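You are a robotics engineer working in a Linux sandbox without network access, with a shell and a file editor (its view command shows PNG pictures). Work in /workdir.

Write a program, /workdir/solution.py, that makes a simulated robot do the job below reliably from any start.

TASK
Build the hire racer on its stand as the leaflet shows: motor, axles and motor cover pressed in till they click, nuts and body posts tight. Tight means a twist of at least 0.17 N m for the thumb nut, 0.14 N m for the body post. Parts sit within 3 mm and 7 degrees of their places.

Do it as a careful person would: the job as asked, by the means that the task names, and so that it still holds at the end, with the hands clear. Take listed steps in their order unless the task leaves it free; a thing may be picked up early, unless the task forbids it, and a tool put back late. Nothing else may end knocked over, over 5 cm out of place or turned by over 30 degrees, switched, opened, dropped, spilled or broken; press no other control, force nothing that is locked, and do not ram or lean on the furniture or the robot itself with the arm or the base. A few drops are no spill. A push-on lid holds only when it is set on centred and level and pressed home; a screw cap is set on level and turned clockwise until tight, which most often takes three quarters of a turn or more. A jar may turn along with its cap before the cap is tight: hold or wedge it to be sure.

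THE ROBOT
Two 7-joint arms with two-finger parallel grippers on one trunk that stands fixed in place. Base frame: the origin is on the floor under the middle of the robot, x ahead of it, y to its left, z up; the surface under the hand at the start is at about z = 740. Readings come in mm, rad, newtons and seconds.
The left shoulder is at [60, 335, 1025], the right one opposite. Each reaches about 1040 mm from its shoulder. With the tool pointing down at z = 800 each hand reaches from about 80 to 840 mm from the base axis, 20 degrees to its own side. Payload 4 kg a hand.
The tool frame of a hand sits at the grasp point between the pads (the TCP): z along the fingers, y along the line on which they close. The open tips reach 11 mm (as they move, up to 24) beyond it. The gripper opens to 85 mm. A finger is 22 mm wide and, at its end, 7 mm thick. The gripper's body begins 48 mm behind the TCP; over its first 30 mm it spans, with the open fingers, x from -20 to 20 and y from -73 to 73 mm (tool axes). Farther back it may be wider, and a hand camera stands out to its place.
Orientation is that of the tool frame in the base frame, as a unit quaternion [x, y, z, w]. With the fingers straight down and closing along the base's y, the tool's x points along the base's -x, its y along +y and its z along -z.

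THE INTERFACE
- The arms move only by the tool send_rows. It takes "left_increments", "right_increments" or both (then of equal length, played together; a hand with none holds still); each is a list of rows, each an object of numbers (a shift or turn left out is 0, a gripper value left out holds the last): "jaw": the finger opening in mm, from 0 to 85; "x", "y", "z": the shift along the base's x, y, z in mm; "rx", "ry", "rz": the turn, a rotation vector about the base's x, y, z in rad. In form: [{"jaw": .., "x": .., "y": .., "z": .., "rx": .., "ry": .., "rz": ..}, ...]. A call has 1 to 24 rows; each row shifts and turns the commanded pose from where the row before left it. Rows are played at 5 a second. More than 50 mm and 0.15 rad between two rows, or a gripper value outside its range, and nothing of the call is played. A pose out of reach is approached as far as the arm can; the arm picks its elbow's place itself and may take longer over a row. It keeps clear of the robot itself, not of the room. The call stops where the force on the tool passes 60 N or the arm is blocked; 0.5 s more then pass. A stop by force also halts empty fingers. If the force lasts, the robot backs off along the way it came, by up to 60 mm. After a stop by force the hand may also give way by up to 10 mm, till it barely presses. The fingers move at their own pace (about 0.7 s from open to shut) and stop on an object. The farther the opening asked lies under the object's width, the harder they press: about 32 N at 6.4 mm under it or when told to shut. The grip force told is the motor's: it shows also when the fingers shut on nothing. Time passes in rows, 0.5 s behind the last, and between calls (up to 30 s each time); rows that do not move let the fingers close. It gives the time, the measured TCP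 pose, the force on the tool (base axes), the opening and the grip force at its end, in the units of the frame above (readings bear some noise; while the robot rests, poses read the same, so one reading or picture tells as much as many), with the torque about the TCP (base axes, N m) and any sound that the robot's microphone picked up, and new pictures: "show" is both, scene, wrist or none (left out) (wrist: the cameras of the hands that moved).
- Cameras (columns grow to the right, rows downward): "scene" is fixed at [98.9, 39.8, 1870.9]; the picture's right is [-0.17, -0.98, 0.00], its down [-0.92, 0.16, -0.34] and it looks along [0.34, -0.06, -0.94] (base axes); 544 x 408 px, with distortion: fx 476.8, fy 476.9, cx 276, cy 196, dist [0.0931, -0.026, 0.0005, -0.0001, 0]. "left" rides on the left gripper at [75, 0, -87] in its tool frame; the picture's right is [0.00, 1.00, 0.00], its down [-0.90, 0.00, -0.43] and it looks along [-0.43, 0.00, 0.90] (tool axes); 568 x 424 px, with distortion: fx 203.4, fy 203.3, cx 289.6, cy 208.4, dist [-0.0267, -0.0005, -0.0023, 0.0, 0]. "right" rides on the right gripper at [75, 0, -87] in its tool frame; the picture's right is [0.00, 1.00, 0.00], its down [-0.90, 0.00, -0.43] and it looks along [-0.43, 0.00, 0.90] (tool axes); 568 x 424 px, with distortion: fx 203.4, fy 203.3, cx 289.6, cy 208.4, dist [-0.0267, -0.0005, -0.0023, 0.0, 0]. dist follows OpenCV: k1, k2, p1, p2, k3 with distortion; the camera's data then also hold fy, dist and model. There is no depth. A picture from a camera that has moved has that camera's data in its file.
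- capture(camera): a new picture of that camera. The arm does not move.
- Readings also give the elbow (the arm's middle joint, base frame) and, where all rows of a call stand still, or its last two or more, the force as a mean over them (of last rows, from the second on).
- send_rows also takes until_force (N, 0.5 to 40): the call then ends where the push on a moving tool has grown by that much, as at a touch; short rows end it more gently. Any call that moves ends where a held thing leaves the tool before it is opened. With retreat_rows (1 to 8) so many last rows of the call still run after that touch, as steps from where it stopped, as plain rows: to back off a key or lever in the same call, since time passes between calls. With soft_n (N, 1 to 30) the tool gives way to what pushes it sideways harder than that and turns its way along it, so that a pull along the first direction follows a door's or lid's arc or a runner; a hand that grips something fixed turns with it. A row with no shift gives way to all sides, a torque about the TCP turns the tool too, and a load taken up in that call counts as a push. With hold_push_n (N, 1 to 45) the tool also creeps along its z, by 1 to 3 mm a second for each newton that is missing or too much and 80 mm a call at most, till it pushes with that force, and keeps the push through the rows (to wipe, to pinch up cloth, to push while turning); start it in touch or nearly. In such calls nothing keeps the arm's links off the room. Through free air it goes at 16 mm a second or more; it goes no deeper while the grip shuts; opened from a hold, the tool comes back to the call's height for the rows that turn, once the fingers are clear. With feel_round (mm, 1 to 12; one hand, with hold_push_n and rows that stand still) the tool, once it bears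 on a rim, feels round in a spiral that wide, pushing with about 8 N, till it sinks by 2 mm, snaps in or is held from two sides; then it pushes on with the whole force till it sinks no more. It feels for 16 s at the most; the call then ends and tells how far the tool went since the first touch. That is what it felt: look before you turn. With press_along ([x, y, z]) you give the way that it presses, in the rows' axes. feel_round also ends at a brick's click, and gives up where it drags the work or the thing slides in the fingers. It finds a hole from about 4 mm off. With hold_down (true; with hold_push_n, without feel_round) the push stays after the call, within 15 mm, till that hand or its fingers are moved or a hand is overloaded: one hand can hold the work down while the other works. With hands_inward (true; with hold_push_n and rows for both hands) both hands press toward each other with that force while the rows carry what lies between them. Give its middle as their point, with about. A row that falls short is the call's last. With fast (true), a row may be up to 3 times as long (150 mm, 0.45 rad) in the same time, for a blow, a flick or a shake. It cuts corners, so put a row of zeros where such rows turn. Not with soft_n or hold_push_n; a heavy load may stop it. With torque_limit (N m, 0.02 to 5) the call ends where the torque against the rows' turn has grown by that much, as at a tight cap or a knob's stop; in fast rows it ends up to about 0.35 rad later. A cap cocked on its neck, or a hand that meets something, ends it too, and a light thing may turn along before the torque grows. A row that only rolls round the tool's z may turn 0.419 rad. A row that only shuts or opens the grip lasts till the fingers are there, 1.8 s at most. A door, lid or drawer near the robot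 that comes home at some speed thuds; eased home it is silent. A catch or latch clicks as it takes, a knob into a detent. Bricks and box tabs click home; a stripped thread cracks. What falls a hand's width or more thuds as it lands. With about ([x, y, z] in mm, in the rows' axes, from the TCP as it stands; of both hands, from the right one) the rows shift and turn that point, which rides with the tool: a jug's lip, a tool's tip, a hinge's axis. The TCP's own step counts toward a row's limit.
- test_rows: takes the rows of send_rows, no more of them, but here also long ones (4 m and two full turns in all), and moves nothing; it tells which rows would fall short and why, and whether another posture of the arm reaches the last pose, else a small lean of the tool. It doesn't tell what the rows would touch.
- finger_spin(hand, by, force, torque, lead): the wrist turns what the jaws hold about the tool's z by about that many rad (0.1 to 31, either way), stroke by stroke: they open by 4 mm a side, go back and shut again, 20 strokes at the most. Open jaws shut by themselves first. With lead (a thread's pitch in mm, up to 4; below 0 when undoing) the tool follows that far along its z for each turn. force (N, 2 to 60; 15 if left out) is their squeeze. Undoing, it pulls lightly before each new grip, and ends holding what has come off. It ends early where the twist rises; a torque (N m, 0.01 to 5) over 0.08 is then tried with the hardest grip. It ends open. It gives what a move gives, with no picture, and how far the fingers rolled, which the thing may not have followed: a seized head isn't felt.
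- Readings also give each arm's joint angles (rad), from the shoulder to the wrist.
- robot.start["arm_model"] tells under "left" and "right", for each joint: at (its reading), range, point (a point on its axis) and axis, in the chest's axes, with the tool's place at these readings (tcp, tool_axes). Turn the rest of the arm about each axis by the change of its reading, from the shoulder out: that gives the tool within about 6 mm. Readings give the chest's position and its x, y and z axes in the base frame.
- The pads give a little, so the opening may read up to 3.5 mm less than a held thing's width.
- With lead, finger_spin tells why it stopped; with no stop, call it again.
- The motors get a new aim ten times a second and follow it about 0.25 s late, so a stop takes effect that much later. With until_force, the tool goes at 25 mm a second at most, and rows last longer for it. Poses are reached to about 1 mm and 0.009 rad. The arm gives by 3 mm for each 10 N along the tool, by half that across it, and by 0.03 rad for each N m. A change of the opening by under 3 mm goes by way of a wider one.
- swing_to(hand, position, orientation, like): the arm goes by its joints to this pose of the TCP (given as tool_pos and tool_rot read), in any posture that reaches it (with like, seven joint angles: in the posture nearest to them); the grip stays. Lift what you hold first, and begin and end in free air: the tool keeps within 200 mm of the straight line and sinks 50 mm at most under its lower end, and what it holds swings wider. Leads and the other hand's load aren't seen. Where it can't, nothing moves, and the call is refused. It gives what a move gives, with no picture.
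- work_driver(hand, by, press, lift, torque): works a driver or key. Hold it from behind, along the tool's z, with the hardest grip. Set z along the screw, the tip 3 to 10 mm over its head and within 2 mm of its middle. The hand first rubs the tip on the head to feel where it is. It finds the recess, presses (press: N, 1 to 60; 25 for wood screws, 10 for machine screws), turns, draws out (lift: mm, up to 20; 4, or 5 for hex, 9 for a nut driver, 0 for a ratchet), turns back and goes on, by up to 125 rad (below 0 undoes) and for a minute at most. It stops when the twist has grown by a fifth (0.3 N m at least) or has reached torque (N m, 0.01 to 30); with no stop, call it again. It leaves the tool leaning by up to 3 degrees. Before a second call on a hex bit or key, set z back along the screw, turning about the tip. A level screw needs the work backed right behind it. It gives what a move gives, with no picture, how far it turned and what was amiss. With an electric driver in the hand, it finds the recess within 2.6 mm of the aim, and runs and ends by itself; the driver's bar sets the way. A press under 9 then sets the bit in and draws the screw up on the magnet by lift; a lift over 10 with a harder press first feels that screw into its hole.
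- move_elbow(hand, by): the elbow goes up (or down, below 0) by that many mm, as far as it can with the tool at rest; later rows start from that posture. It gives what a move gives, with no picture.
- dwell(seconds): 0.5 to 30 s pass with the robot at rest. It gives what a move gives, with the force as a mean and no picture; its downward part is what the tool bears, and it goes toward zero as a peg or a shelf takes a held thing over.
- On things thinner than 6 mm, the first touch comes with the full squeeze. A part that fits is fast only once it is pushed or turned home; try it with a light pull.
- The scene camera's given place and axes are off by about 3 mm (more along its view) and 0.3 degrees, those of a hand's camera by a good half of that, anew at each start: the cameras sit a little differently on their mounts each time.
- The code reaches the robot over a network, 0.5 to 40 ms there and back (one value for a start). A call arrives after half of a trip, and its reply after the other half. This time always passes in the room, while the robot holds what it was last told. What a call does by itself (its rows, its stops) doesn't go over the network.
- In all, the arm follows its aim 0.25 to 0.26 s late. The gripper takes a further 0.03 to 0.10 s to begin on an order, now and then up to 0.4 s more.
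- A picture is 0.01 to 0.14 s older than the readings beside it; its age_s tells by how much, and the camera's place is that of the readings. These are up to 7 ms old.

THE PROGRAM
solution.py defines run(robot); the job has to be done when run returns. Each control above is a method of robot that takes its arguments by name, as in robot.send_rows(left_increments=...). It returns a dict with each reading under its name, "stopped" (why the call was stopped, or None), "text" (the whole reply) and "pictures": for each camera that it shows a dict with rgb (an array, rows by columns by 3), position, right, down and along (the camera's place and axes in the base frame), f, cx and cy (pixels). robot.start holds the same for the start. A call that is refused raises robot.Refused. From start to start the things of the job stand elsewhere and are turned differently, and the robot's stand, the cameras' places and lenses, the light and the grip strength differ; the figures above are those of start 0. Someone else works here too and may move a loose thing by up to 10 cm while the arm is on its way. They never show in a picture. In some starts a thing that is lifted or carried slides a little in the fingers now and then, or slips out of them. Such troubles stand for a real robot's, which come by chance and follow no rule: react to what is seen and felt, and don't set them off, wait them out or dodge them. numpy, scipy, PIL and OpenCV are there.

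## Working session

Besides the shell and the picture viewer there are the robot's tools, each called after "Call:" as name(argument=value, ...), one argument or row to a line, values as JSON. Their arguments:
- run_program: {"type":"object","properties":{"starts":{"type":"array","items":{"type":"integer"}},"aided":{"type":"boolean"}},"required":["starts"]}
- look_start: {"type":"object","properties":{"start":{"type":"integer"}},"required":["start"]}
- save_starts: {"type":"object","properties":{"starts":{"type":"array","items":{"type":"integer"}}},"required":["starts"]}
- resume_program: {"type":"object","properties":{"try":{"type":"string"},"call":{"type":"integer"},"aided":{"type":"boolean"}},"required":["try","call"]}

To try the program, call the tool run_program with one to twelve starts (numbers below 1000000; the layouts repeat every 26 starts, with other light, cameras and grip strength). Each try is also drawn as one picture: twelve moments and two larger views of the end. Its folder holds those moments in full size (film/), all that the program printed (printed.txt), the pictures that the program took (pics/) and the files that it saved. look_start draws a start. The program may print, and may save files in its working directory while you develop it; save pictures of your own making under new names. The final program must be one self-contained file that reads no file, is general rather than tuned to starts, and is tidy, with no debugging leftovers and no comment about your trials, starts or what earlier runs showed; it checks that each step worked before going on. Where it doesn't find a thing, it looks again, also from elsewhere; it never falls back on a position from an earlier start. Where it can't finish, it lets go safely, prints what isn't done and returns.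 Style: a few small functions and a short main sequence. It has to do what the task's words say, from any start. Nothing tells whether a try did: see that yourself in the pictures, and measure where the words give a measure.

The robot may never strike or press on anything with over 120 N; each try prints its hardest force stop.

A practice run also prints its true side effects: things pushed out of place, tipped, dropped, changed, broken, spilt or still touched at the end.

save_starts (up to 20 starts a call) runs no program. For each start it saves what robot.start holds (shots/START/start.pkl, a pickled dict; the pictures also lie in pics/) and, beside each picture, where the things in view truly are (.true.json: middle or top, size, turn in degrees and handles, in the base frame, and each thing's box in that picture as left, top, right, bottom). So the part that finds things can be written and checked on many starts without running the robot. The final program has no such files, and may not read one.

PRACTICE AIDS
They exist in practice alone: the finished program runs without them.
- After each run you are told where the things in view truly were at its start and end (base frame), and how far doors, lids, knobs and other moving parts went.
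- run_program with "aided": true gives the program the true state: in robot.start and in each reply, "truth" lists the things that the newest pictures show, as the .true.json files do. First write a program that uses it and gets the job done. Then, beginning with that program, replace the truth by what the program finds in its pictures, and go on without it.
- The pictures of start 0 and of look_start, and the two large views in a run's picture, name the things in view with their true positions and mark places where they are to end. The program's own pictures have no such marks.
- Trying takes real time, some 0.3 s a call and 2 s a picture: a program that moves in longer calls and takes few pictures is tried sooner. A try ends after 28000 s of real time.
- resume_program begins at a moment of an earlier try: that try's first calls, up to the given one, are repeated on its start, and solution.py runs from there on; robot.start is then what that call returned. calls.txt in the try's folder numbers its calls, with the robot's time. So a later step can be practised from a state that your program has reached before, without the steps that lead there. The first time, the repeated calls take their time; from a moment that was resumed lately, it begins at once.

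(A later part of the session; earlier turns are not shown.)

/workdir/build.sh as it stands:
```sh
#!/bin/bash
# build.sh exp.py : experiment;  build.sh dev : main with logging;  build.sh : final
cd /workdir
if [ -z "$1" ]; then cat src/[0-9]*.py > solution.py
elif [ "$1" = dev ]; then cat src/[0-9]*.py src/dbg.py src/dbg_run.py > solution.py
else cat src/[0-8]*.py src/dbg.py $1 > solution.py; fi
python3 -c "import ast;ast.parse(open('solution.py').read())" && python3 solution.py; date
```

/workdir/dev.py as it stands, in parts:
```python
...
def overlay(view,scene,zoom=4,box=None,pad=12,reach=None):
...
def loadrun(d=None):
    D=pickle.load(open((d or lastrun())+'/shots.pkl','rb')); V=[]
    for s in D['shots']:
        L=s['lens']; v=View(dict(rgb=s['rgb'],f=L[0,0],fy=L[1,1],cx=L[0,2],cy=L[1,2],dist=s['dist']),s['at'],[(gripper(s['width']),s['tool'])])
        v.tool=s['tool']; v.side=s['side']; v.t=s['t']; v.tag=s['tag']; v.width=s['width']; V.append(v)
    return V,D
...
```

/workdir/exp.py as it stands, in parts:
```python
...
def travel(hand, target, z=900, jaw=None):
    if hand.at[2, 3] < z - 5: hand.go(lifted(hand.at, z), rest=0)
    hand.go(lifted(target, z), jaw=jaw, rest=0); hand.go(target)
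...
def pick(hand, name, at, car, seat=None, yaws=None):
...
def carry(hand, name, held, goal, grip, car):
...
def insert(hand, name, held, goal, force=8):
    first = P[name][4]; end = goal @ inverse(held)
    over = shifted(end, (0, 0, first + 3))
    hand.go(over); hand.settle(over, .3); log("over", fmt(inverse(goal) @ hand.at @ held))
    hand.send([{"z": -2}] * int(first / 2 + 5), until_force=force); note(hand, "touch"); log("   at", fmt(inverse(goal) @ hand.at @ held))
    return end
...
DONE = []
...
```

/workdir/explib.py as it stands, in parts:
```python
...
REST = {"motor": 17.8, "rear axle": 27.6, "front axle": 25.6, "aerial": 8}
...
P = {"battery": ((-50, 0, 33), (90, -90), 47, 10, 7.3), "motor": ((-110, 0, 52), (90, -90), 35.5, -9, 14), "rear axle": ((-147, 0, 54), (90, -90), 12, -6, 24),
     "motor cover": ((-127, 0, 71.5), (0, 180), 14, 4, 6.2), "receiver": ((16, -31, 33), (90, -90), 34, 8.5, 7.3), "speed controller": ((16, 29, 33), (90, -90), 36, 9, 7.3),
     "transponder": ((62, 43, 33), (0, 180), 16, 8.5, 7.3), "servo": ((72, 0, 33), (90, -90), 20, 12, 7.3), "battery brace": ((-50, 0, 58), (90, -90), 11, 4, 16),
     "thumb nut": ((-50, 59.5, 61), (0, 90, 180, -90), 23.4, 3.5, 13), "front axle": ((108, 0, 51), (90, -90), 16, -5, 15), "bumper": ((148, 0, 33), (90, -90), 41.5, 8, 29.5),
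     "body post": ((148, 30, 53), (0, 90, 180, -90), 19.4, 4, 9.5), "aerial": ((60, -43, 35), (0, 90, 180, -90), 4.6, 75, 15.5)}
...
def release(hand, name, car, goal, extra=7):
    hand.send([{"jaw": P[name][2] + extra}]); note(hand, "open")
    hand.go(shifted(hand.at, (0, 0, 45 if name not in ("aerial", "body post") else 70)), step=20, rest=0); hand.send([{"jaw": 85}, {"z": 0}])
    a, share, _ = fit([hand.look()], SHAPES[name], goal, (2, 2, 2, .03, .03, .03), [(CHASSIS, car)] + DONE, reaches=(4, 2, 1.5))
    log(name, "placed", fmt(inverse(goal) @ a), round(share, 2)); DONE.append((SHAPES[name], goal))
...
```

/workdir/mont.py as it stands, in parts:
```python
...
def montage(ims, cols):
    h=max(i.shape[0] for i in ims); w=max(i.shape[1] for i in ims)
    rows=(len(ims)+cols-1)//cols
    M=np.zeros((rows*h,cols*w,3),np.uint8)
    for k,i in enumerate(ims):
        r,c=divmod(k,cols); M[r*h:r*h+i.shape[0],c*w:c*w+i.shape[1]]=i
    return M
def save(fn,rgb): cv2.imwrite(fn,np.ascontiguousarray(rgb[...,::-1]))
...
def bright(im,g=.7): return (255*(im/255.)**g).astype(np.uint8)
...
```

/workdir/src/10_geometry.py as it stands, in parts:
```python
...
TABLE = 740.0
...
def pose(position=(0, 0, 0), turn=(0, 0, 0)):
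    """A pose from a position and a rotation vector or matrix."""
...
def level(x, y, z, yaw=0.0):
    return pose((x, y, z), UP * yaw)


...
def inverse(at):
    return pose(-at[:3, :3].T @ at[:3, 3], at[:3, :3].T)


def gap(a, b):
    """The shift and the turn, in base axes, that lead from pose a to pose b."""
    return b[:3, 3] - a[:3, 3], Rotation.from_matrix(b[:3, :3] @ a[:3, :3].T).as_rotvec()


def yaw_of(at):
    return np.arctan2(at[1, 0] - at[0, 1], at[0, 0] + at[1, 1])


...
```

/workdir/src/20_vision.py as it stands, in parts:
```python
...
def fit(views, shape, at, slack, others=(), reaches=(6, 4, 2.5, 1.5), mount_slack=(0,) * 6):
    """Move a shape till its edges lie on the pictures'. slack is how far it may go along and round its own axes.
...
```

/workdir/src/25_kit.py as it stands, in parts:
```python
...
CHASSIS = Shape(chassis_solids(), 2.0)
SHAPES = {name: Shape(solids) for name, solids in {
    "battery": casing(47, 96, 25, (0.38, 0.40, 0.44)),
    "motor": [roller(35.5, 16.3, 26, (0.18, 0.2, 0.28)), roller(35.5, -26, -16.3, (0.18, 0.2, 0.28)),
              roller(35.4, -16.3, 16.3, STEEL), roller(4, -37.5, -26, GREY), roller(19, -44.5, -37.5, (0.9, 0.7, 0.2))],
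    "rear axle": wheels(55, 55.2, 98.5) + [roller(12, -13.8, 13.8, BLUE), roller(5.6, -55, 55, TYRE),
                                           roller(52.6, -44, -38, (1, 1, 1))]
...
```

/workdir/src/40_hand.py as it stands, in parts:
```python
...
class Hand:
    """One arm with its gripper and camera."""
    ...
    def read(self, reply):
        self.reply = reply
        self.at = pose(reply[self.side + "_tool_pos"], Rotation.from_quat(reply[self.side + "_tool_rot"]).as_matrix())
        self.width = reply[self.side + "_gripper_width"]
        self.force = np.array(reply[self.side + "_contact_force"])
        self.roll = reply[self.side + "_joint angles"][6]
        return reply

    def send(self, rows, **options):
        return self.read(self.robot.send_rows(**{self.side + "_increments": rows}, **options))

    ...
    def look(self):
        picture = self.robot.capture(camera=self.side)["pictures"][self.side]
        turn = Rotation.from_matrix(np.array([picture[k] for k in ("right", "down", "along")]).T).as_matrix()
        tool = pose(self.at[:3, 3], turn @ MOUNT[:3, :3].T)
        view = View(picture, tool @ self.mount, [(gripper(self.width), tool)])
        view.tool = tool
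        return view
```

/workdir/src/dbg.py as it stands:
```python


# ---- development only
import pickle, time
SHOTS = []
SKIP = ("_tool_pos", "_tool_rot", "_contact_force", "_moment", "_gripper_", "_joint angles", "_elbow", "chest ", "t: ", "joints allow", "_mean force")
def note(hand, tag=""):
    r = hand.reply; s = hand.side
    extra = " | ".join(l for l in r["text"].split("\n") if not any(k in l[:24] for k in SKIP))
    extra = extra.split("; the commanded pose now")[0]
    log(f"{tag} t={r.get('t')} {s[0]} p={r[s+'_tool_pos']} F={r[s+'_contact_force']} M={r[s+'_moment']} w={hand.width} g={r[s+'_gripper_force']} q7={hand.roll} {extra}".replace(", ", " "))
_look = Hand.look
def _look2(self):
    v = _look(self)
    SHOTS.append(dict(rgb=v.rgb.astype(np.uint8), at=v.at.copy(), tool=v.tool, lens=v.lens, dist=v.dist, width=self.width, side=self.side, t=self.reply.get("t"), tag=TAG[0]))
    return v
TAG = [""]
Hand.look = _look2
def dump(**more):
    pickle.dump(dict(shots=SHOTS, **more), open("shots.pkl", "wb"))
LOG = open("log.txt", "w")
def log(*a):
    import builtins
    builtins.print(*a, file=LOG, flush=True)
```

```bash
cd /workdir; cut -c1-250 runs/010_start0/log.txt | grep -v '^open'
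```

```text
right [520.1, -50.02, 740.0, 0.0, 0.0, 90.03] 0.6169124285284382 (array([ 0.17473141, -0.14749436, -0.4954268 ]), array([-0.00270872,  0.00302017, -0.0020165 ])) [[0.002012, -0.903895, -0.427769, 75.174731], [0.999994, 0.000659, 0.003312, -0.147494],
left [520.04, -50.12, 740.0, 0.0, 0.0, 89.97] 0.6238597746378107 (array([-0.33439467,  0.01422228,  0.37353804]), array([-6.55340626e-04, -2.74764678e-03,  5.46950669e-05])) [[-5.4e-05, -0.901414, -0.432978, 74.665605], [1.0, -0.000332, 0.000568, 0.0
battery seen [-0.44, 0.91, 0.0, 0.0, 0.0, -0.26] 0.9937106918238994
shut t=55.8 l p=[375.4 378.6 771.5] F=[0.2 0.2 1.4] M=[0.14 0.06 -0.01] w=46.6 g=31.8 q7=0.939 
  tight [0.42, 0.06, 0.11, -0.12, -0.22, 0.29] 0.53 free [0.29, -1.05, -0.88, -0.22, -0.39, 0.17] 0.69
  by table fit [0.61, -0.29, 0.11, -0.15, -0.21, -0.21]
car [0.06, 0.02, 0.0, 0.0, 0.0, -0.06] 0.6361963190184049
over [0.23, -0.35, 9.51, -0.22, 0.41, -0.06]
touch t=72.1 l p=[519.8 -99.4 804.6] F=[0.2 -0.3 -1.3] M=[0.0 0.02 0.06] w=46.6 g=31.4 q7=2.053 stopped in row 8 (left hand): the force on the tool changed by as much as was asked
   at [0.63, -0.78, -0.89, -0.1, 0.07, 0.06]
battery placed [0.57, -0.66, -0.92, 0.64, -0.11, -0.08] 0.98
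motor seen [0.05, -0.31, 0.0, 0.0, 0.0, 0.13] 0.8051948051948052
shut t=91.8 r p=[432.8 -311.7 772.1] F=[-0.2 -1.0 -0.3] M=[0.02 0.01 0.02] w=35.2 g=31.6 q7=0.442 
  tight [-0.19, 0.81, -0.12, 0.07, -0.13, -0.27] 0.6 free [-0.1, 0.11, 0.52, -0.51, -0.18, -0.5] 0.59
  by table fit [-0.48, 0.35, -0.12, 0.09, -0.13, -0.13]
car [0.38, -0.06, 0.0, 0.0, 0.0, 0.06] 0.5404354587869362
over [-0.14, 0.14, 15.7, 0.18, 0.1, -0.27]
touch t=105.9 r p=[520.9 -159.8 806.3] F=[-0.7 -0.3 0.2] M=[-0.04 -0.03 0.02] w=35.2 g=31.9 q7=-0.225 heard: snap | stopped in row 11 (right hand): the force on the tool changed by as much as was asked
   at [-0.04, -0.09, 0.0, 0.07, 0.09, -0.15]
push t=108.0 r p=[520.9 -159.8 806.3] F=[-4.9 -3.1 19.5] M=[-0.08 0.21 0.02] w=35.2 g=31.5 q7=-0.225 
   at [-0.04, -0.09, 0.0, 0.07, 0.09, -0.15]
motor placed [0.16, -1.1, 1.39, -0.64, 0.19, -0.09] 0.6
rear axle seen [-0.17, -0.14, 0.0, 0.0, 0.0, -0.35] 0.7489481065918654
shut t=123.9 r p=[441.7 -436.2 785.9] F=[-0.7 0.3 0.6] M=[0.04 -0.17 0.02] w=12.8 g=32.0 q7=0.74 
  tight [-0.2, -0.6, 0.2, 0.35, 0.05, 0.07] 0.61 free [-0.21, -0.76, 0.79, 0.45, 0.06, 0.06] 0.66
  by table fit [-0.1, -0.38, 0.2, 0.36, 0.05, 0.07]
car [0.19, -0.09, 0.0, 0.0, 0.0, 0.18] 0.5720680393912265
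over [0.23, -0.01, 27.3, 0.0, -0.06, -0.27]
touch t=139.3 r p=[519.1 -196.9 812.1] F=[0.2 0.2 -1.5] M=[-0.09 -0.05 0.01] w=12.8 g=31.9 q7=-0.15 heard: snap | stopped in row 17 (right hand): the force on the tool changed by as much as was asked
   at [-0.07, 0.19, -0.2, 0.0, -0.06, -0.27]
push t=141.4 r p=[519.2 -196.9 812.0] F=[-3.8 -2.4 18.9] M=[-0.08 0.24 0.02] w=12.8 g=32.4 q7=-0.148 
   at [-0.07, 0.09, -0.3, 0.0, -0.06, -0.27]
rear axle placed [0.47, 0.18, 0.75, -0.05, 0.4, -0.42] 0.66
motor cover seen [0.16, -0.23, 0.0, 0.0, 0.0, 0.31] 0.8418803418803419
shut t=166.1 r p=[776.4 -407.8 769.7] F=[0.7 -0.5 -0.8] M=[-0.04 0.0 0.03] w=16.1 g=31.9 q7=-1.578 
  tight [1.11, 0.0, -1.22, -0.16, -0.03, 0.0] 0.56 free [0.52, -0.0, -1.59, -0.17, -0.81, 0.17] 0.6
  by table fit [0.45, -0.66, -1.22, -0.16, -0.02, -0.03]
car [0.09, -0.03, 0.0, 0.0, 0.0, -0.1] 0.5536480686695279
over [0.31, -0.52, 8.5, 0.0, -0.03, -0.4]
touch t=185.8 r p=[519.8 -177.2 841.6] F=[1.0 -0.8 0.7] M=[0.0 -0.01 0.01] w=16.1 g=32.0 q7=1.03 heard: snap | stopped in row 8 (right hand): the force on the tool changed by as much as was asked
   at [0.86, 0.24, 0.4, -0.08, 0.05, -0.32]
push t=188.0 r p=[519.8 -177.2 841.6] F=[-4.8 -1.7 18.3] M=[0.0 0.22 0.01] w=16.1 g=31.8 q7=1.03 
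   at [0.91, 0.2, 0.4, -0.16, -0.03, -0.32]
motor cover placed [0.29, 0.23, 0.09, -0.02, -1.46, -0.04] 0.62
receiver seen [0.0, 0.0, 0.0, 0.0, 0.0, 0.0] 0.0
shut t=206.8 l p=[493.4 381.8 772.3] F=[-0.2 0.0 0.0] M=[-0.01 0.06 0.02] w=0.0 g=25.6 q7=0.585 
  tight [1.67, 1.15, -0.46, -0.4, -0.24, -0.16] 0.13 free [-0.33, 8.84, -13.72, -1.32, -0.1, -0.43] 0.24
  by table fit [0.08, 0.22, -0.46, -0.4, -0.24, -0.06]
car [0.24, -0.06, 0.0, 0.0, 0.0, -0.21] 0.5584307178631052
over [0.09, 0.54, 10.33, -0.17, 0.01, 0.14]
touch t=221.8 l p=[560.8 -32.8 812.4] F=[-1.2 0.4 0.2] M=[0.0 -0.03 0.0] w=0.0 g=26.2 q7=-0.634 
   at [0.78, 0.03, -5.95, -0.06, -0.1, 0.14]
receiver placed [-0.44, -0.93, -0.78, -0.38, 0.07, -0.16] 0.3
speed controller seen [-0.6, 0.72, 0.0, 0.0, 0.0, 0.4] 0.782608695652174
shut t=236.3 l p=[595.3 159.6 772.8] F=[0.1 0.2 0.9] M=[0.03 0.0 0.03] w=36.0 g=32.1 q7=0.115 
  tight [-0.41, 0.14, -0.68, 0.39, -0.13, 0.14] 0.55 free [-0.89, 1.51, 1.78, 0.34, -0.31, 0.16] 0.74
  by table fit [-0.22, -0.38, -0.68, 0.39, -0.13, 0.05]
car [0.5, 0.04, 0.0, 0.0, 0.0, -0.27] 0.5960912052117264
over [-0.27, -0.52, 10.86, 0.11, 0.04, 0.39]
touch t=253.7 l p=[492.5 -33.5 814.1] F=[-1.0 0.2 0.7] M=[0.04 0.01 0.04] w=36.0 g=31.8 q7=1.974 stopped in row 4 (left hand): the force on the tool changed by as much as was asked
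   at [-0.57, -0.24, 10.75, -0.11, 0.04, 0.39]
feel t=257.5 l p=[489.6 -33.4 806.0] F=[-0.8 0.7 -0.6] M=[0.01 -0.01 -0.01] w=36.0 g=31.5 q7=1.962 the left tool went since the first touch: [-3.0 0.2 -7.9] | stopped in row 3 (left hand): it sank and bears again or is held from two sides; the comman
   at [-0.29, 2.66, 2.65, -0.12, -0.31, 0.39]
speed controller placed [0.65, -0.18, -1.04, 0.05, -0.5, 0.33] 0.97
transponder seen [-0.99, -0.39, 0.0, 0.0, 0.0, -1.0] 0.6712328767123288
shut t=275.7 l p=[552.2 328.1 772.5] F=[0.1 -0.4 0.2] M=[0.0 0.01 0.0] w=16.0 g=31.9 q7=-0.293 
  tight [-1.08, 0.21, 0.45, -0.21, 0.15, -0.02] 0.67 free [-1.55, 0.37, 3.5, -0.2, -13.4, -0.06] 0.9
  by table fit [-0.49, 0.43, 0.45, -0.2, 0.15, 0.02]
car [0.3, 0.26, 0.0, 0.0, 0.0, 0.01] 0.6044260027662517
over [-0.37, -0.23, 10.13, -0.21, 0.08, -0.12]
touch t=291.0 l p=[477.3 19.1 807.4] F=[-0.6 -1.7 2.0] M=[-0.02 0.01 -0.01] w=16.0 g=32.4 q7=0.815 stopped in row 6 (left hand): the force on the tool changed by as much as was asked
   at [-1.32, 0.05, 6.14, -0.32, 0.17, -0.35]
feel t=299.2 l p=[477.0 17.3 807.4] F=[-0.8 -0.4 -0.2] M=[-0.02 0.03 0.03] w=16.0 g=31.4 q7=0.794 the left tool went since the first touch: [-0.5 -1.7 0.0] | stopped in row 3 (left hand): it sank and bears again or is held from two sides; the command
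   at [-2.43, 0.44, 5.95, -0.03, -1.23, 0.02]
transponder placed [-1.55, 0.11, 1.9, -0.15, 0.72, 0.5] 0.88
servo seen [-0.31, -0.27, 0.0, 0.0, 0.0, -0.36] 0.8545454545454545
shut t=314.0 l p=[465.2 301.1 775.7] F=[0.0 0.4 0.2] M=[0.01 -0.01 0.01] w=19.8 g=31.9 q7=-0.044 
  tight [-0.03, -0.37, 0.62, -0.03, 0.23, -0.26] 0.6 free [-0.01, -0.55, 0.58, -0.49, 0.18, -0.3] 0.58
  by table fit [0.42, 0.0, 0.62, -0.01, 0.23, -0.2]
car [-0.47, 0.45, 0.0, 0.0, 0.0, 0.04] 0.5061494796594135
over [-0.03, -0.13, 10.2, 0.2, 0.23, -0.26]
touch t=328.2 l p=[519.9 21.1 808.7] F=[1.5 0.9 0.9] M=[0.0 0.0 -0.03] w=19.8 g=31.6 q7=-0.628 stopped in row 8 (left hand): the force on the tool changed by as much as was asked
   at [-0.86, -0.27, -0.0, -0.03, 0.11, -0.26]
servo placed [-1.94, -0.96, 1.83, -0.97, 2.45, -0.42] 0.74
battery brace seen [-0.01, 0.09, 0.0, 0.0, 0.0, -0.35] 0.8031496062992126
shut t=342.7 l p=[456.8 131.3 768.9] F=[-0.5 0.7 0.3] M=[-0.01 0.02 -0.03] w=12.3 g=31.9 q7=0.686 
  tight [0.04, 0.17, -0.42, -0.09, -0.41, -0.23] 0.69 free [0.08, 0.19, -2.26, -1.85, -0.63, 0.06] 0.63
  by table fit [-0.51, 0.39, -0.42, -0.09, -0.4, -0.11]
car [-0.35, 0.52, 0.0, 0.0, 0.0, -0.05] 0.6414922656960873
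over [0.32, 0.57, 19.38, -0.09, -0.06, -0.0]
touch t=358.8 l p=[530.8 -100.7 826.8] F=[1.0 0.1 1.3] M=[0.02 0.04 0.02] w=12.3 g=32.0 q7=2.059 stopped in row 13 (left hand): the force on the tool changed by as much as was asked
   at [-0.88, -0.57, -0.1, 0.03, -0.06, -0.01]
battery brace placed [-0.76, -0.64, -2.85, -2.3, 0.07, 0.03] 0.85
```

```bash
cd /workdir && for s in 26 52; do echo == $s; head -2 runs/010_start$s/log.txt | cut -c1-150;  grep -A9 '^motor seen' runs/010_start$s/log.txt | cut -c1-220; grep -E 'tight' runs/010_start$s/log.txt; done; cat > t.py <<'E'
from dev import *
L=[]
for s in (26,52):
    V,D=loadrun(f'runs/010_start{s}')
    L+=[bright(v.rgb.astype(np.uint8)[:340,110:470]) for v in V if v.tag=='motor']
save('v/a.png',montage(L,4))
E
python3 t.py
```

```text
== 26
right [520.12, -49.98, 740.0, 0.0, 0.0, 90.03] 0.6222288349947924 (array([-0.58216744,  2.55377753,  0.13333976]), array([-0.00088241, -0.00090994, -0
left [520.02, -49.97, 740.0, 0.0, 0.0, 89.97] 0.6349462365591397 (array([-0.93368138,  0.44838094, -2.56390756]), array([-0.00107841,  0.00242515,  0.
motor seen [0.07, -0.24, 0.0, 0.0, 0.0, -0.01] 0.8089887640449438
shut t=95.4 r p=[432.9 -311.9 772.3] F=[0.6 0.1 -0.3] M=[-0.03 0.03 -0.02] w=35.2 g=21.7 q7=0.785 
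  tight [-0.26, 0.26, -0.32, 0.05, 0.11, -1.21] 0.42 free [-0.12, -0.49, 0.44, 3.66, 0.13, 0.01] 0.66
  by table fit [-0.31, 0.42, -0.32, 0.02, 0.11, -0.16]
car [0.44, -0.22, 0.0, 0.0, 0.0, 0.19] 0.5595419847328245
over [0.81, -0.81, 16.71, 0.23, 0.01, 0.01]
touch t=109.3 r p=[518.8 -160.2 806.3] F=[-1.0 0.9 -3.4] M=[-0.06 -0.06 0.0] w=34.9 g=21.7 q7=0.033 stopped in row 10 (right hand): the force on the tool changed by as much as was asked
   at [-0.4, -0.19, 0.62, -0.12, 0.47, -0.12]
push t=111.4 r p=[520.3 -160.0 805.3] F=[-9.2 -1.4 17.5] M=[-0.02 -0.21 0.01] w=35.5 g=21.3 q7=0.04 
   at [-0.12, -1.83, -0.37, -0.69, 0.12, -0.23]
  tight [0.45, 1.8, -0.5, -0.03, -0.05, 0.15] 0.71 free [0.26, 1.23, -1.62, -0.36, -0.16, 0.09] 0.74
  tight [-0.26, 0.26, -0.32, 0.05, 0.11, -1.21] 0.42 free [-0.12, -0.49, 0.44, 3.66, 0.13, 0.01] 0.66
  tight [-0.09, -0.34, -0.2, -0.16, 0.02, -0.09] 0.64 free [-0.09, -0.6, 0.47, -0.27, -0.2, -0.03] 0.66
  tight [1.24, 0.36, -0.62, -0.41, 0.03, -0.16] 0.43 free [2.16, 0.16, -0.72, 0.41, -8.86, 0.23] 0.65
  tight [-0.12, -0.61, -0.16, -0.14, 0.07, -0.22] 0.44 free [-0.17, -2.4, 5.98, 14.17, -0.14, -0.26] 0.89
  tight [0.78, 0.35, 0.03, 0.03, -0.11, -0.09] 0.77 free [-0.36, 1.13, 1.31, 0.13, -0.01, 0.24] 0.86
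  tight [0.09, 0.36, -0.66, -0.09, 0.13, 0.15] 0.71 free [0.96, 0.28, -1.93, -0.27, -1.56, 0.25] 0.76
  tight [-0.22, 0.1, 0.32, -0.26, 0.11, 0.18] 0.7 free [-0.32, 0.2, -0.55, -1.1, 0.13, 0.44] 0.73
  tight [0.06, -0.49, -0.03, -0.17, 0.0, 0.1] 0.68 free [-0.01, -0.35, -1.61, -1.85, 0.24, 0.3] 0.65
== 52
right [520.01, -50.05, 740.0, 0.0, 0.0, 90.07] 0.5985947077291075 (array([-1.15759844,  1.63455735,  0.07562732]), array([-0.00039495,  0.00071955, -0
left [520.2, -50.09, 740.0, 0.0, 0.0, 89.91] 0.6284846318799142 (array([ 1.01619203, -0.26938484, -3.12061177]), array([-0.00230981,  0.00248898,  0.0
motor seen [0.28, -0.23, 0.0, 0.0, 0.0, 0.13] 0.801762114537445
shut t=90.2 r p=[432.5 -312.0 772.1] F=[-0.3 -0.2 0.0] M=[-0.03 0.01 0.0] w=35.2 g=27.4 q7=0.539 
  tight [0.01, -0.8, -0.12, 0.28, -0.16, -0.23] 0.43 free [-0.17, -0.38, 0.27, 2.05, -0.09, -0.04] 0.62
  by table fit [-0.08, 0.07, -0.12, 0.2, -0.16, 0.23]
car [-0.17, 0.21, 0.0, 0.0, 0.0, 0.1] 0.4992272024729521
over [0.19, -1.15, 16.71, 0.1, -0.32, 0.08]
touch t=105.2 r p=[518.9 -159.9 809.5] F=[-0.5 -0.6 -1.4] M=[0.02 -0.06 0.02] w=35.0 g=26.2 q7=-0.143 stopped in row 9 (right hand): the force on the tool changed by as much as was asked
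   at [-0.07, 0.2, 3.61, -0.13, -0.09, 0.07]
feel t=115.1 r p=[517.4 -158.6 809.5] F=[-0.9 -0.8 0.1] M=[0.02 -0.04 0.03] w=35.0 g=26.1 q7=-0.168 the right tool went since the first touch: [-2.1 1.1 0.0] | stopped in row 3 (right hand): it sank and bears again or is
   at [1.22, 1.64, 3.62, -0.36, -0.11, -1.19]
  tight [0.34, 0.31, -0.59, 0.36, -0.35, 0.01] 0.53 free [0.01, -1.34, -2.0, 0.2, -0.36, -0.03] 0.79
  tight [0.01, -0.8, -0.12, 0.28, -0.16, -0.23] 0.43 free [-0.17, -0.38, 0.27, 2.05, -0.09, -0.04] 0.62
  tight [-0.11, -0.4, 0.1, -0.43, 0.19, 0.12] 0.6 free [-0.13, -0.4, 0.68, -0.22, 0.2, 0.12] 0.66
  tight [0.02, -0.18, -0.02, -0.16, -0.02, 0.81] 0.21 free [1.32, 0.15, -1.74, 0.58, -10.32, 0.27] 0.64
  tight [1.19, -2.6, 0.05, -0.15, -0.29, 0.04] 0.6 free [-0.98, -2.07, 1.65, 12.95, -0.01, -0.37] 0.68
  tight [0.81, 1.74, -0.18, -0.13, 0.08, -0.28] 0.69 free [-0.09, 1.26, -1.37, 1.3, -0.13, 0.12] 0.77
  tight [0.23, -0.42, -0.45, 0.07, -0.24, -0.01] 0.88 free [-0.33, -0.41, 0.32, -0.04, 0.18, 0.13] 0.88
  tight [0.01, -0.27, 0.52, -0.14, 0.11, -0.34] 0.65 free [-0.06, -0.53, 0.38, -1.0, 0.44, -0.41] 0.65
  tight [-0.15, 0.29, -0.71, -0.1, 0.08, -0.25] 0.72 free [-0.16, 0.33, -0.49, -0.06, -0.14, -0.29] 0.72
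```

View /workdir/v/a.png

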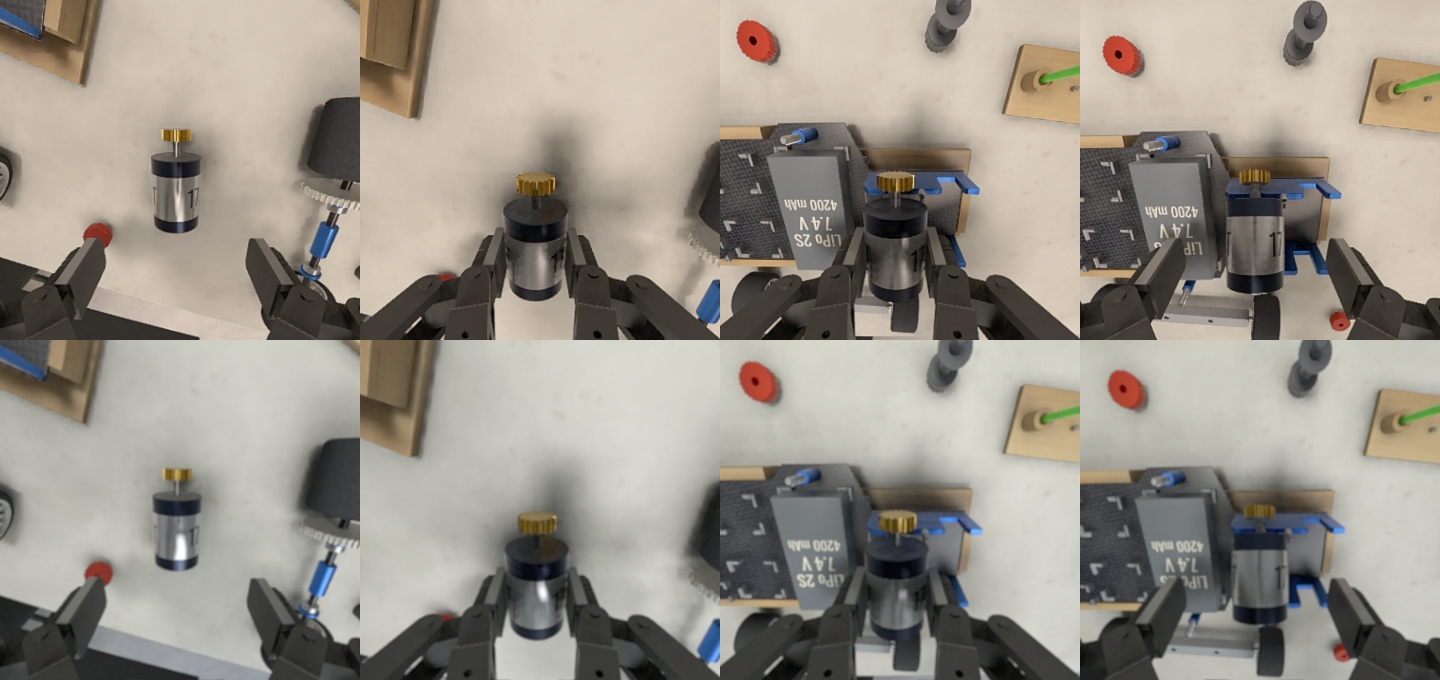

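```bash
cd /workdir && cat > t.py <<'E'
from dev import *
L=[]
for s,tag in ((0,'motor cover'),(26,'motor cover'),(52,'motor cover'),(0,'transponder'),(26,'receiver'),(52,'receiver'),(0,'speed controller'),(26,'transponder')):
    V,D=loadrun(f'runs/010_start{s}')
    W=[v for v in V if v.tag==tag]
    L+=[bright(cv2.resize(v.rgb.astype(np.uint8)[150:320,210:370],None,fx=2.2,fy=2.2,interpolation=cv2.INTER_CUBIC)) for v in W[1:3]]
save('v/a.png',montage(L,4))
E
python3 t.py
```

```text
(no output)
```

View /workdir/v/a.png

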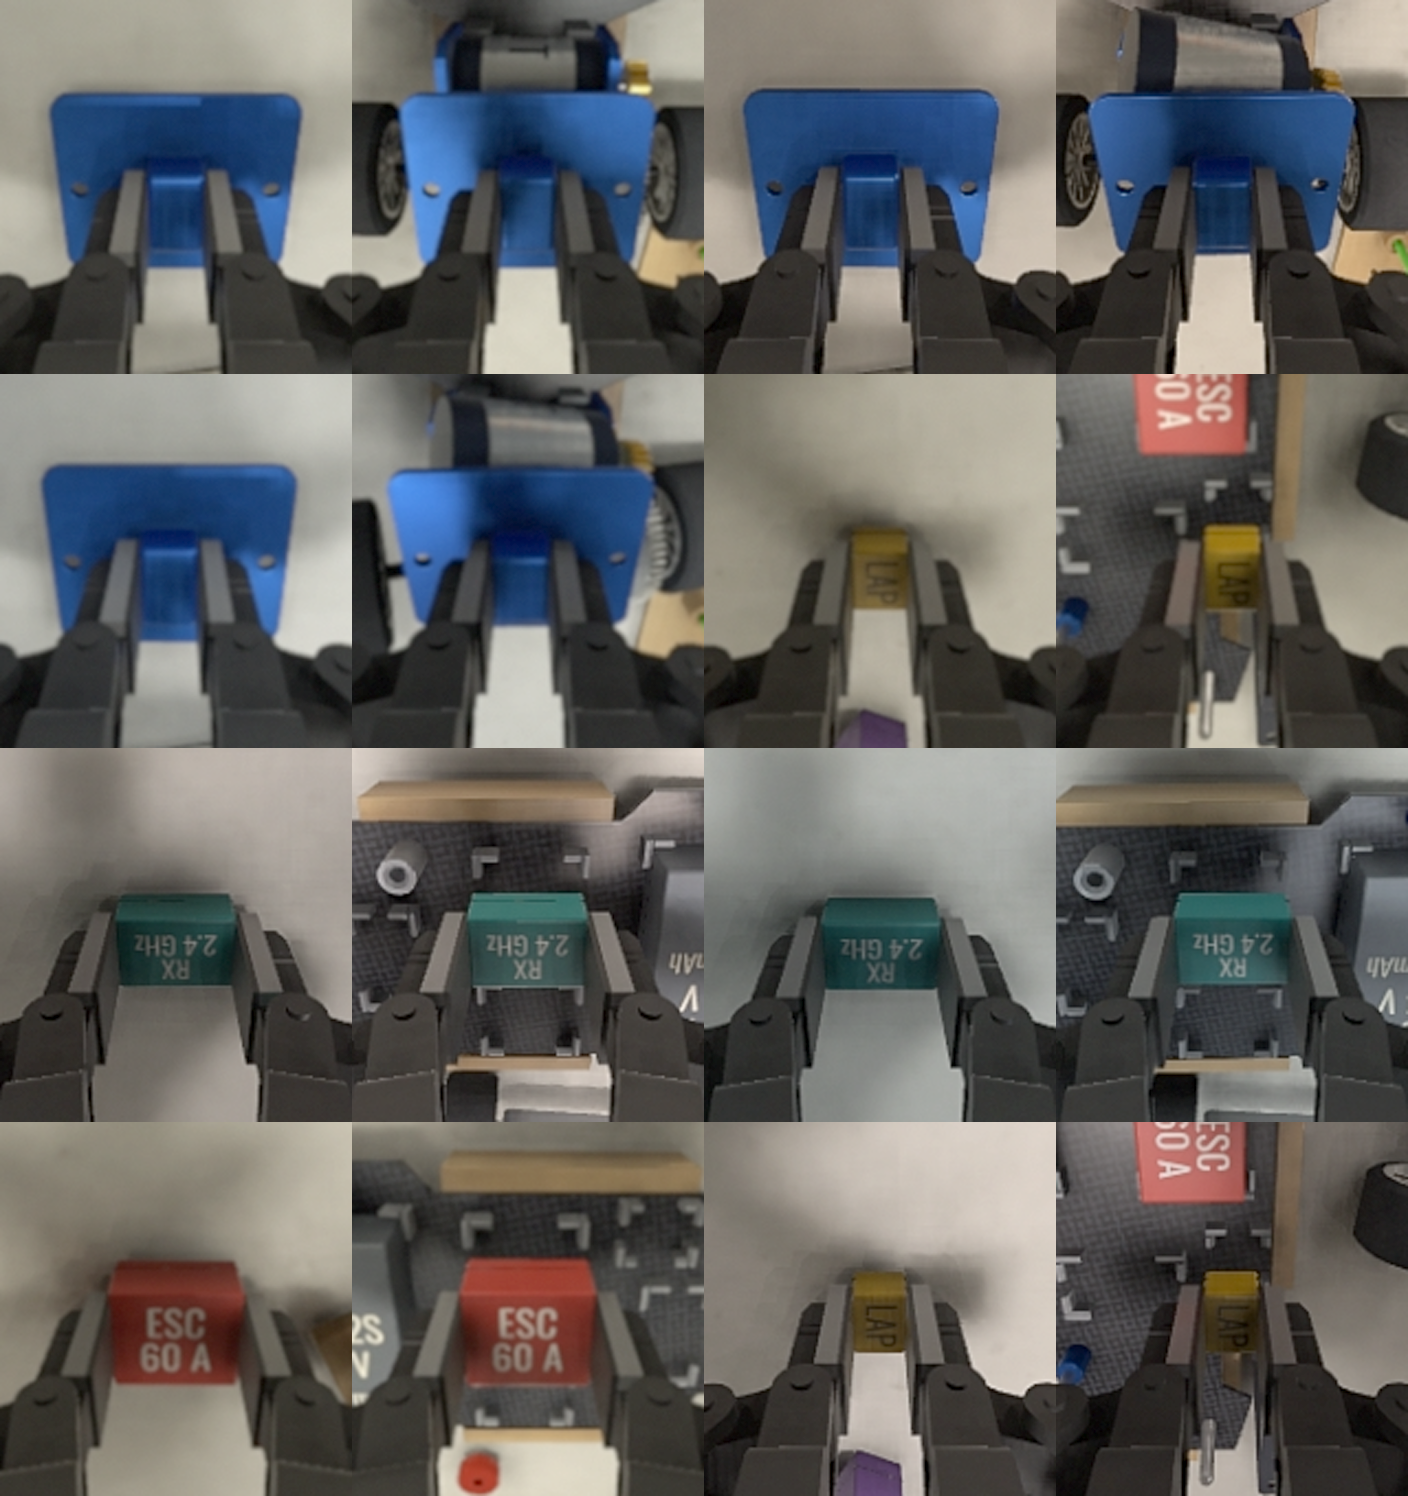

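```bash
cd /workdir
cat > inhand.py <<'E'
from dev import *
DOWN = pose(turn=np.diag([-1.0, 1.0, -1.0]))
exec(open('explib.py').read().split('def fmt')[0])
def fmt(a): return np.round(np.r_[a[:3, 3], np.degrees(Rotation.from_matrix(a[:3, :3]).as_rotvec())], 2).tolist()
car=level(520,-50,740,np.pi/2)
def sets(runs=('010_start0','010_start26','010_start52')):
    for r in runs:
        V,D=loadrun('runs/'+r)
        for name in P:
            W=[v for v in V if v.tag==name][:4]
            if len(W)<4 or (r=='010_start0' and name=='receiver'): continue
            best=None
            for y in P[name][1]:
                g=level(0,0,0,np.radians(y))@DOWN; a=W[1].tool@inverse(g); a=level(a[0,3],a[1,3],740+REST.get(name,0),yaw_of(a))
                for dy in (0,10,-10) if name=='battery brace' else (0,):
                    b,sh,_=fit([W[0]],SHAPES[name],a@pose((0,dy,0)),(3,3,0,0,0,.05),[(CHASSIS,car)])
                    if best is None or sh>best[0]: best=(sh,b)
            b,sh,_=fit([W[1]],SHAPES[name],best[1],(3,3,0,0,0,.05),[(CHASSIS,car)])
            yield r,name,W,best[1],b
E
cat > t.py <<'E'
from inhand import *
L=[]
for r,name,W,a,b in sets(('010_start26',)):
    if name in('rear axle',): continue
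    L.append(overlay(W[0],[(SHAPES[name],a)],345,pad=5)); L.append(overlay(W[1],[(SHAPES[name],b)],345,pad=5))
save('v/a.png',montage(L,4))
E
python3 t.py
```

```text
(no output)
```

View /workdir/v/a.png

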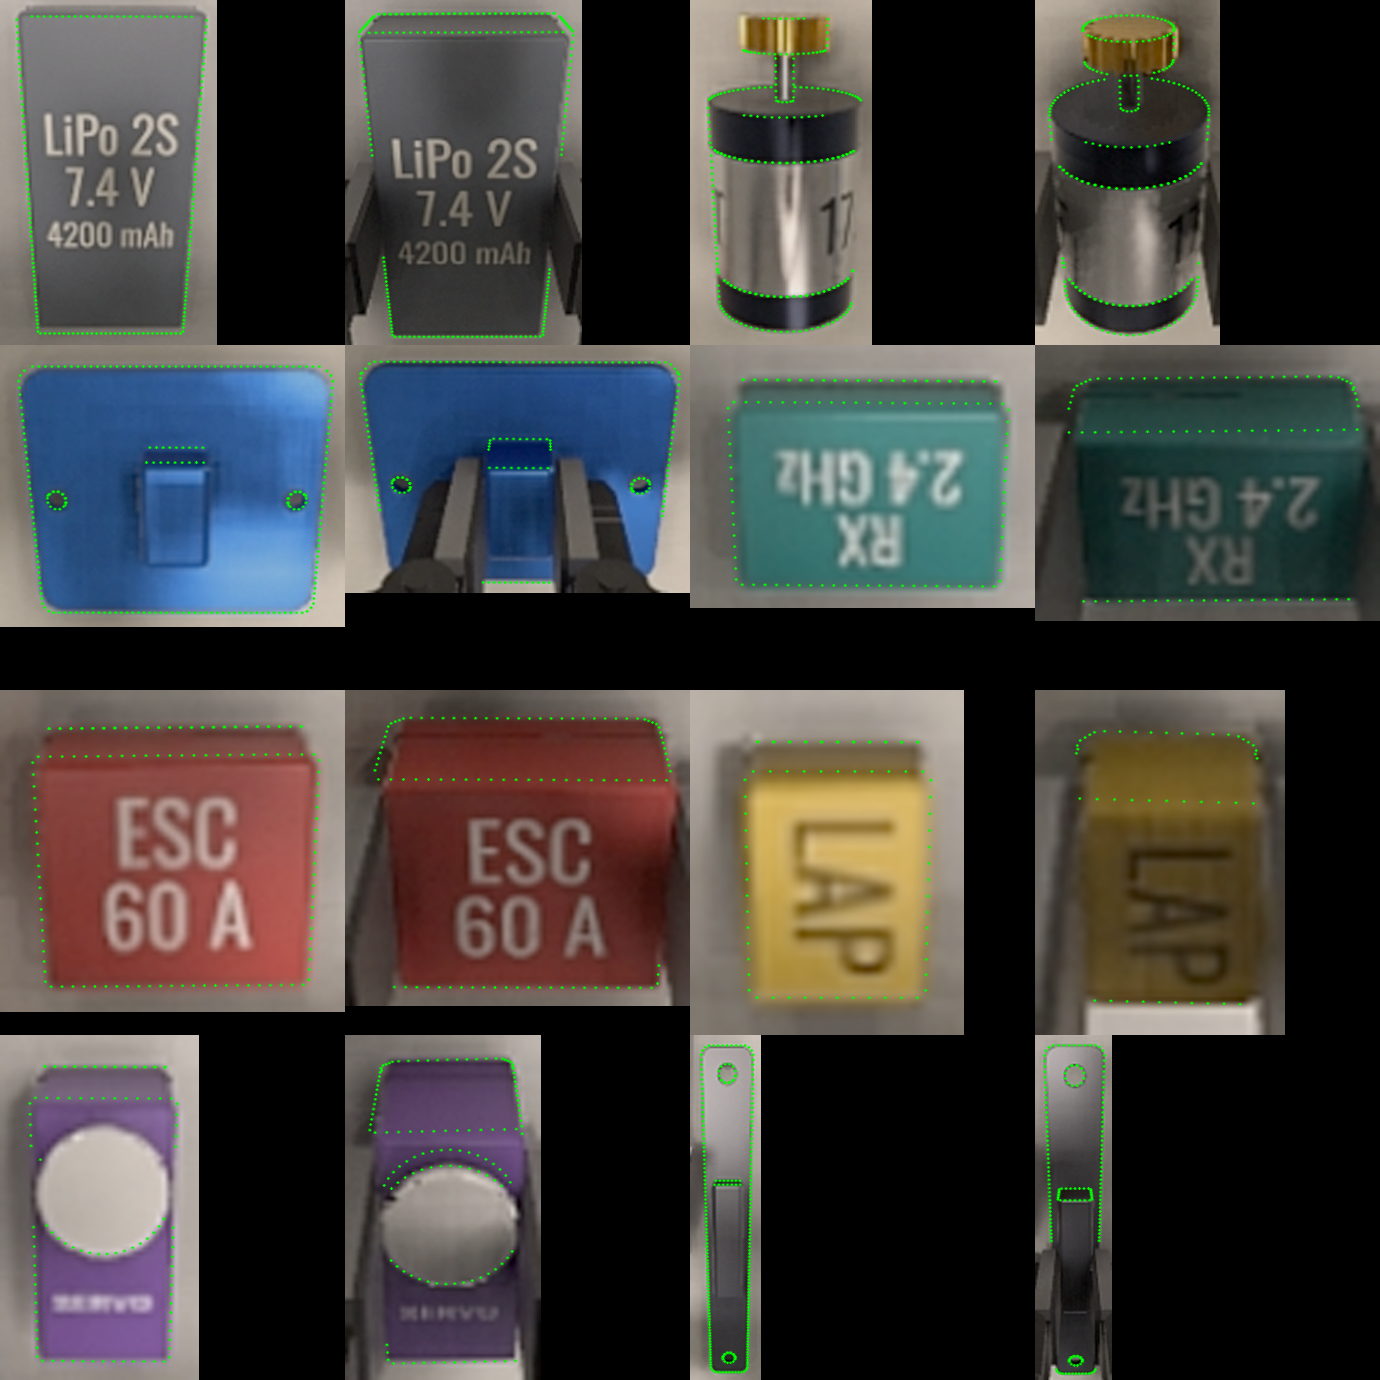

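```bash
cd /workdir && head -2 runs/010_start0/log.txt | sed 's/.*\[\[/[[/' > /tmp/m.txt; python3 - <<'E'
m=open('/tmp/m.txt').read().split('\n')
open('/workdir/exp0.py','w').write(f'''
def resumed(robot):
    L, R = Hand(robot, "left"), Hand(robot, "right")
    R.mount = np.array({m[0]}); L.mount = np.array({m[1]})
    car = level(520, -50, TABLE, np.pi / 2)
    for n in ("battery", "motor", "rear axle", "motor cover", "speed controller", "transponder", "servo", "battery brace"): DONE.append((SHAPES[n], car @ pose(P[n][0])))
    return L, R, car
''')
E
cat > exp1.py <<'E'
def trace(hand, tag, steps):
    a = hand.at; out = []
    for rows in steps:
        hand.send(rows); s, t = gap(a, hand.at); out.append(" ".join(f"{v:.1f}" for v in np.r_[s, t * 1e3]))
    log(tag, " | ".join(out))
def run(robot):
    L, R, car = resumed(robot)
    try:
        travel(R, level(520, -160, 890, -3.14) @ DOWN, 950)
        for k in "xy":
            trace(R, k, [[{k: s}] for s in [.3] * 6 + [-.3] * 12 + [.3] * 6])
        trace(R, "z", [[{"z": -2}]] * 8)
        trace(R, "rz", [[{"rz": s}] for s in [.003] * 5 + [-.003] * 10 + [.003] * 5])
        trace(R, "still", [[{"z": 0}] * 5] * 3)
        def dither(amp):
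            pts = [np.zeros(6)] + [amp * s * np.array([1, 1, 1, .003, .003, .003]) for s in (1, -.8, .6, -.45, .3, -.2)] + [np.zeros(6)]
            return [dict(zip(("x", "y", "z", "rx", "ry", "rz"), map(float, b - a))) for a, b in zip(pts, pts[1:])]
        trace(R, "dither", [dither(2.5), [{"x": .5}] + dither(2.5), [{"x": .5}] + dither(2.5), [{"y": .5}] + dither(2.5), [{"y": .5}] + dither(2.5), [{"y": -1, "x": -1}] + dither(2.5)])
        name = "thumb nut"
        held, goal, grip = pick(R, name, level(363, -264, 740), car, yaws=(180,))
        held = carry(R, name, held, goal, grip, car); insert(R, name, held, goal, 3); R.look()
    finally:
        dump()
E
cat explib.py exp0.py exp1.py > exp.py; ./build.sh exp.py; tail -1 runs/010_start0/calls.txt
```

```text
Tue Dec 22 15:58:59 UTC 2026
302 367.4 s send_rows
```

Call:
resume_program(
  try="runs/010_start0",
  call=302,
)

```text
start 0: the program ran to its end; ended at 468 s after 112 calls; force stops 0; side effects: pc nut is still touched; picture: runs/011_start0/film.png
truly, at the start (base frame, mm): short battery middle [374.0, 379.0, 752.0], turned -146.0 degrees; steering servo middle [465.0, 302.0, 756.0], turned -95.0 degrees; speed controller middle [594.0, 160.0, 750.0], turned -120.0 degrees; radio receiver middle [493.0, 382.0, 748.0], turned 56.0 degrees; lap transponder middle [552.0, 327.0, 747.0], turned -158.0 degrees; battery brace middle [458.0, 121.0, 747.0], turned 93.0 degrees; foam bumper middle [765.0, 287.0, 750.0], turned 112.0 degrees; aerial tube middle [617.0, -264.0, 803.0], turned -95.0 degrees; electric motor middle [441.0, -309.0, 758.0], turned -68.0 degrees; rear axle middle [442.0, -436.0, 768.0], turned -70.0 degrees; front axle middle [396.0, -85.0, 766.0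], turned -5.0 degrees; motor cover middle [776.0, -408.0, 748.0], turned -103.0 degrees; thumb nut middle [641.0, -60.0, 747.0], turned 57.0 degrees; thumb nut middle [363.0, -264.0, 747.0], turned -59.0 degrees; body post middle [419.0, -532.0, 771.0], turned -1.0 degrees; body post middle [645.0, -191.0, 771.0], turned 74.0 degrees
truly, at the end (base frame, mm): short battery middle [520.0, -100.0, 785.0], turned 90.0 degrees; steering servo middle [519.0, 21.0, 789.0], turned -90.0 degrees; speed controller middle [491.0, -34.0, 783.0], turned 90.0 degrees; radio receiver middle [568.0, 414.0, 748.0], turned 59.0 degrees; lap transponder middle [477.0, 12.0, 780.0], turned 90.0 degrees; battery brace middle [520.0, -101.0, 805.0], turned 0.0 degrees; foam bumper middle [765.0, 287.0, 750.0], turned 112.0 degrees; aerial tube middle [617.0, -264.0, 803.0], turned -95.0 degrees; electric motor middle [529.0, -161.0, 792.0], turned -90.0 degrees; rear axle middle [520.0, -198.0, 794.0], turned -90.0 degrees; front axle middle [396.0, -85.0, 766.0], turned -5.0 degrees; motor cover middle [520.0, -178.0, 820.0], turned 90.0 degrees; thumb nut middle [641.0, -60.0, 747.0], turned 57.0 degrees; thumb nut middle [460.0, -94.0, 821.0], turned 31.0 degrees; body post middle [645.0, -191.0, 771.0], turned 74.0 degrees; pan car chassis middle [520.0, -50.0, 794.0], turned -90.0 degrees
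```

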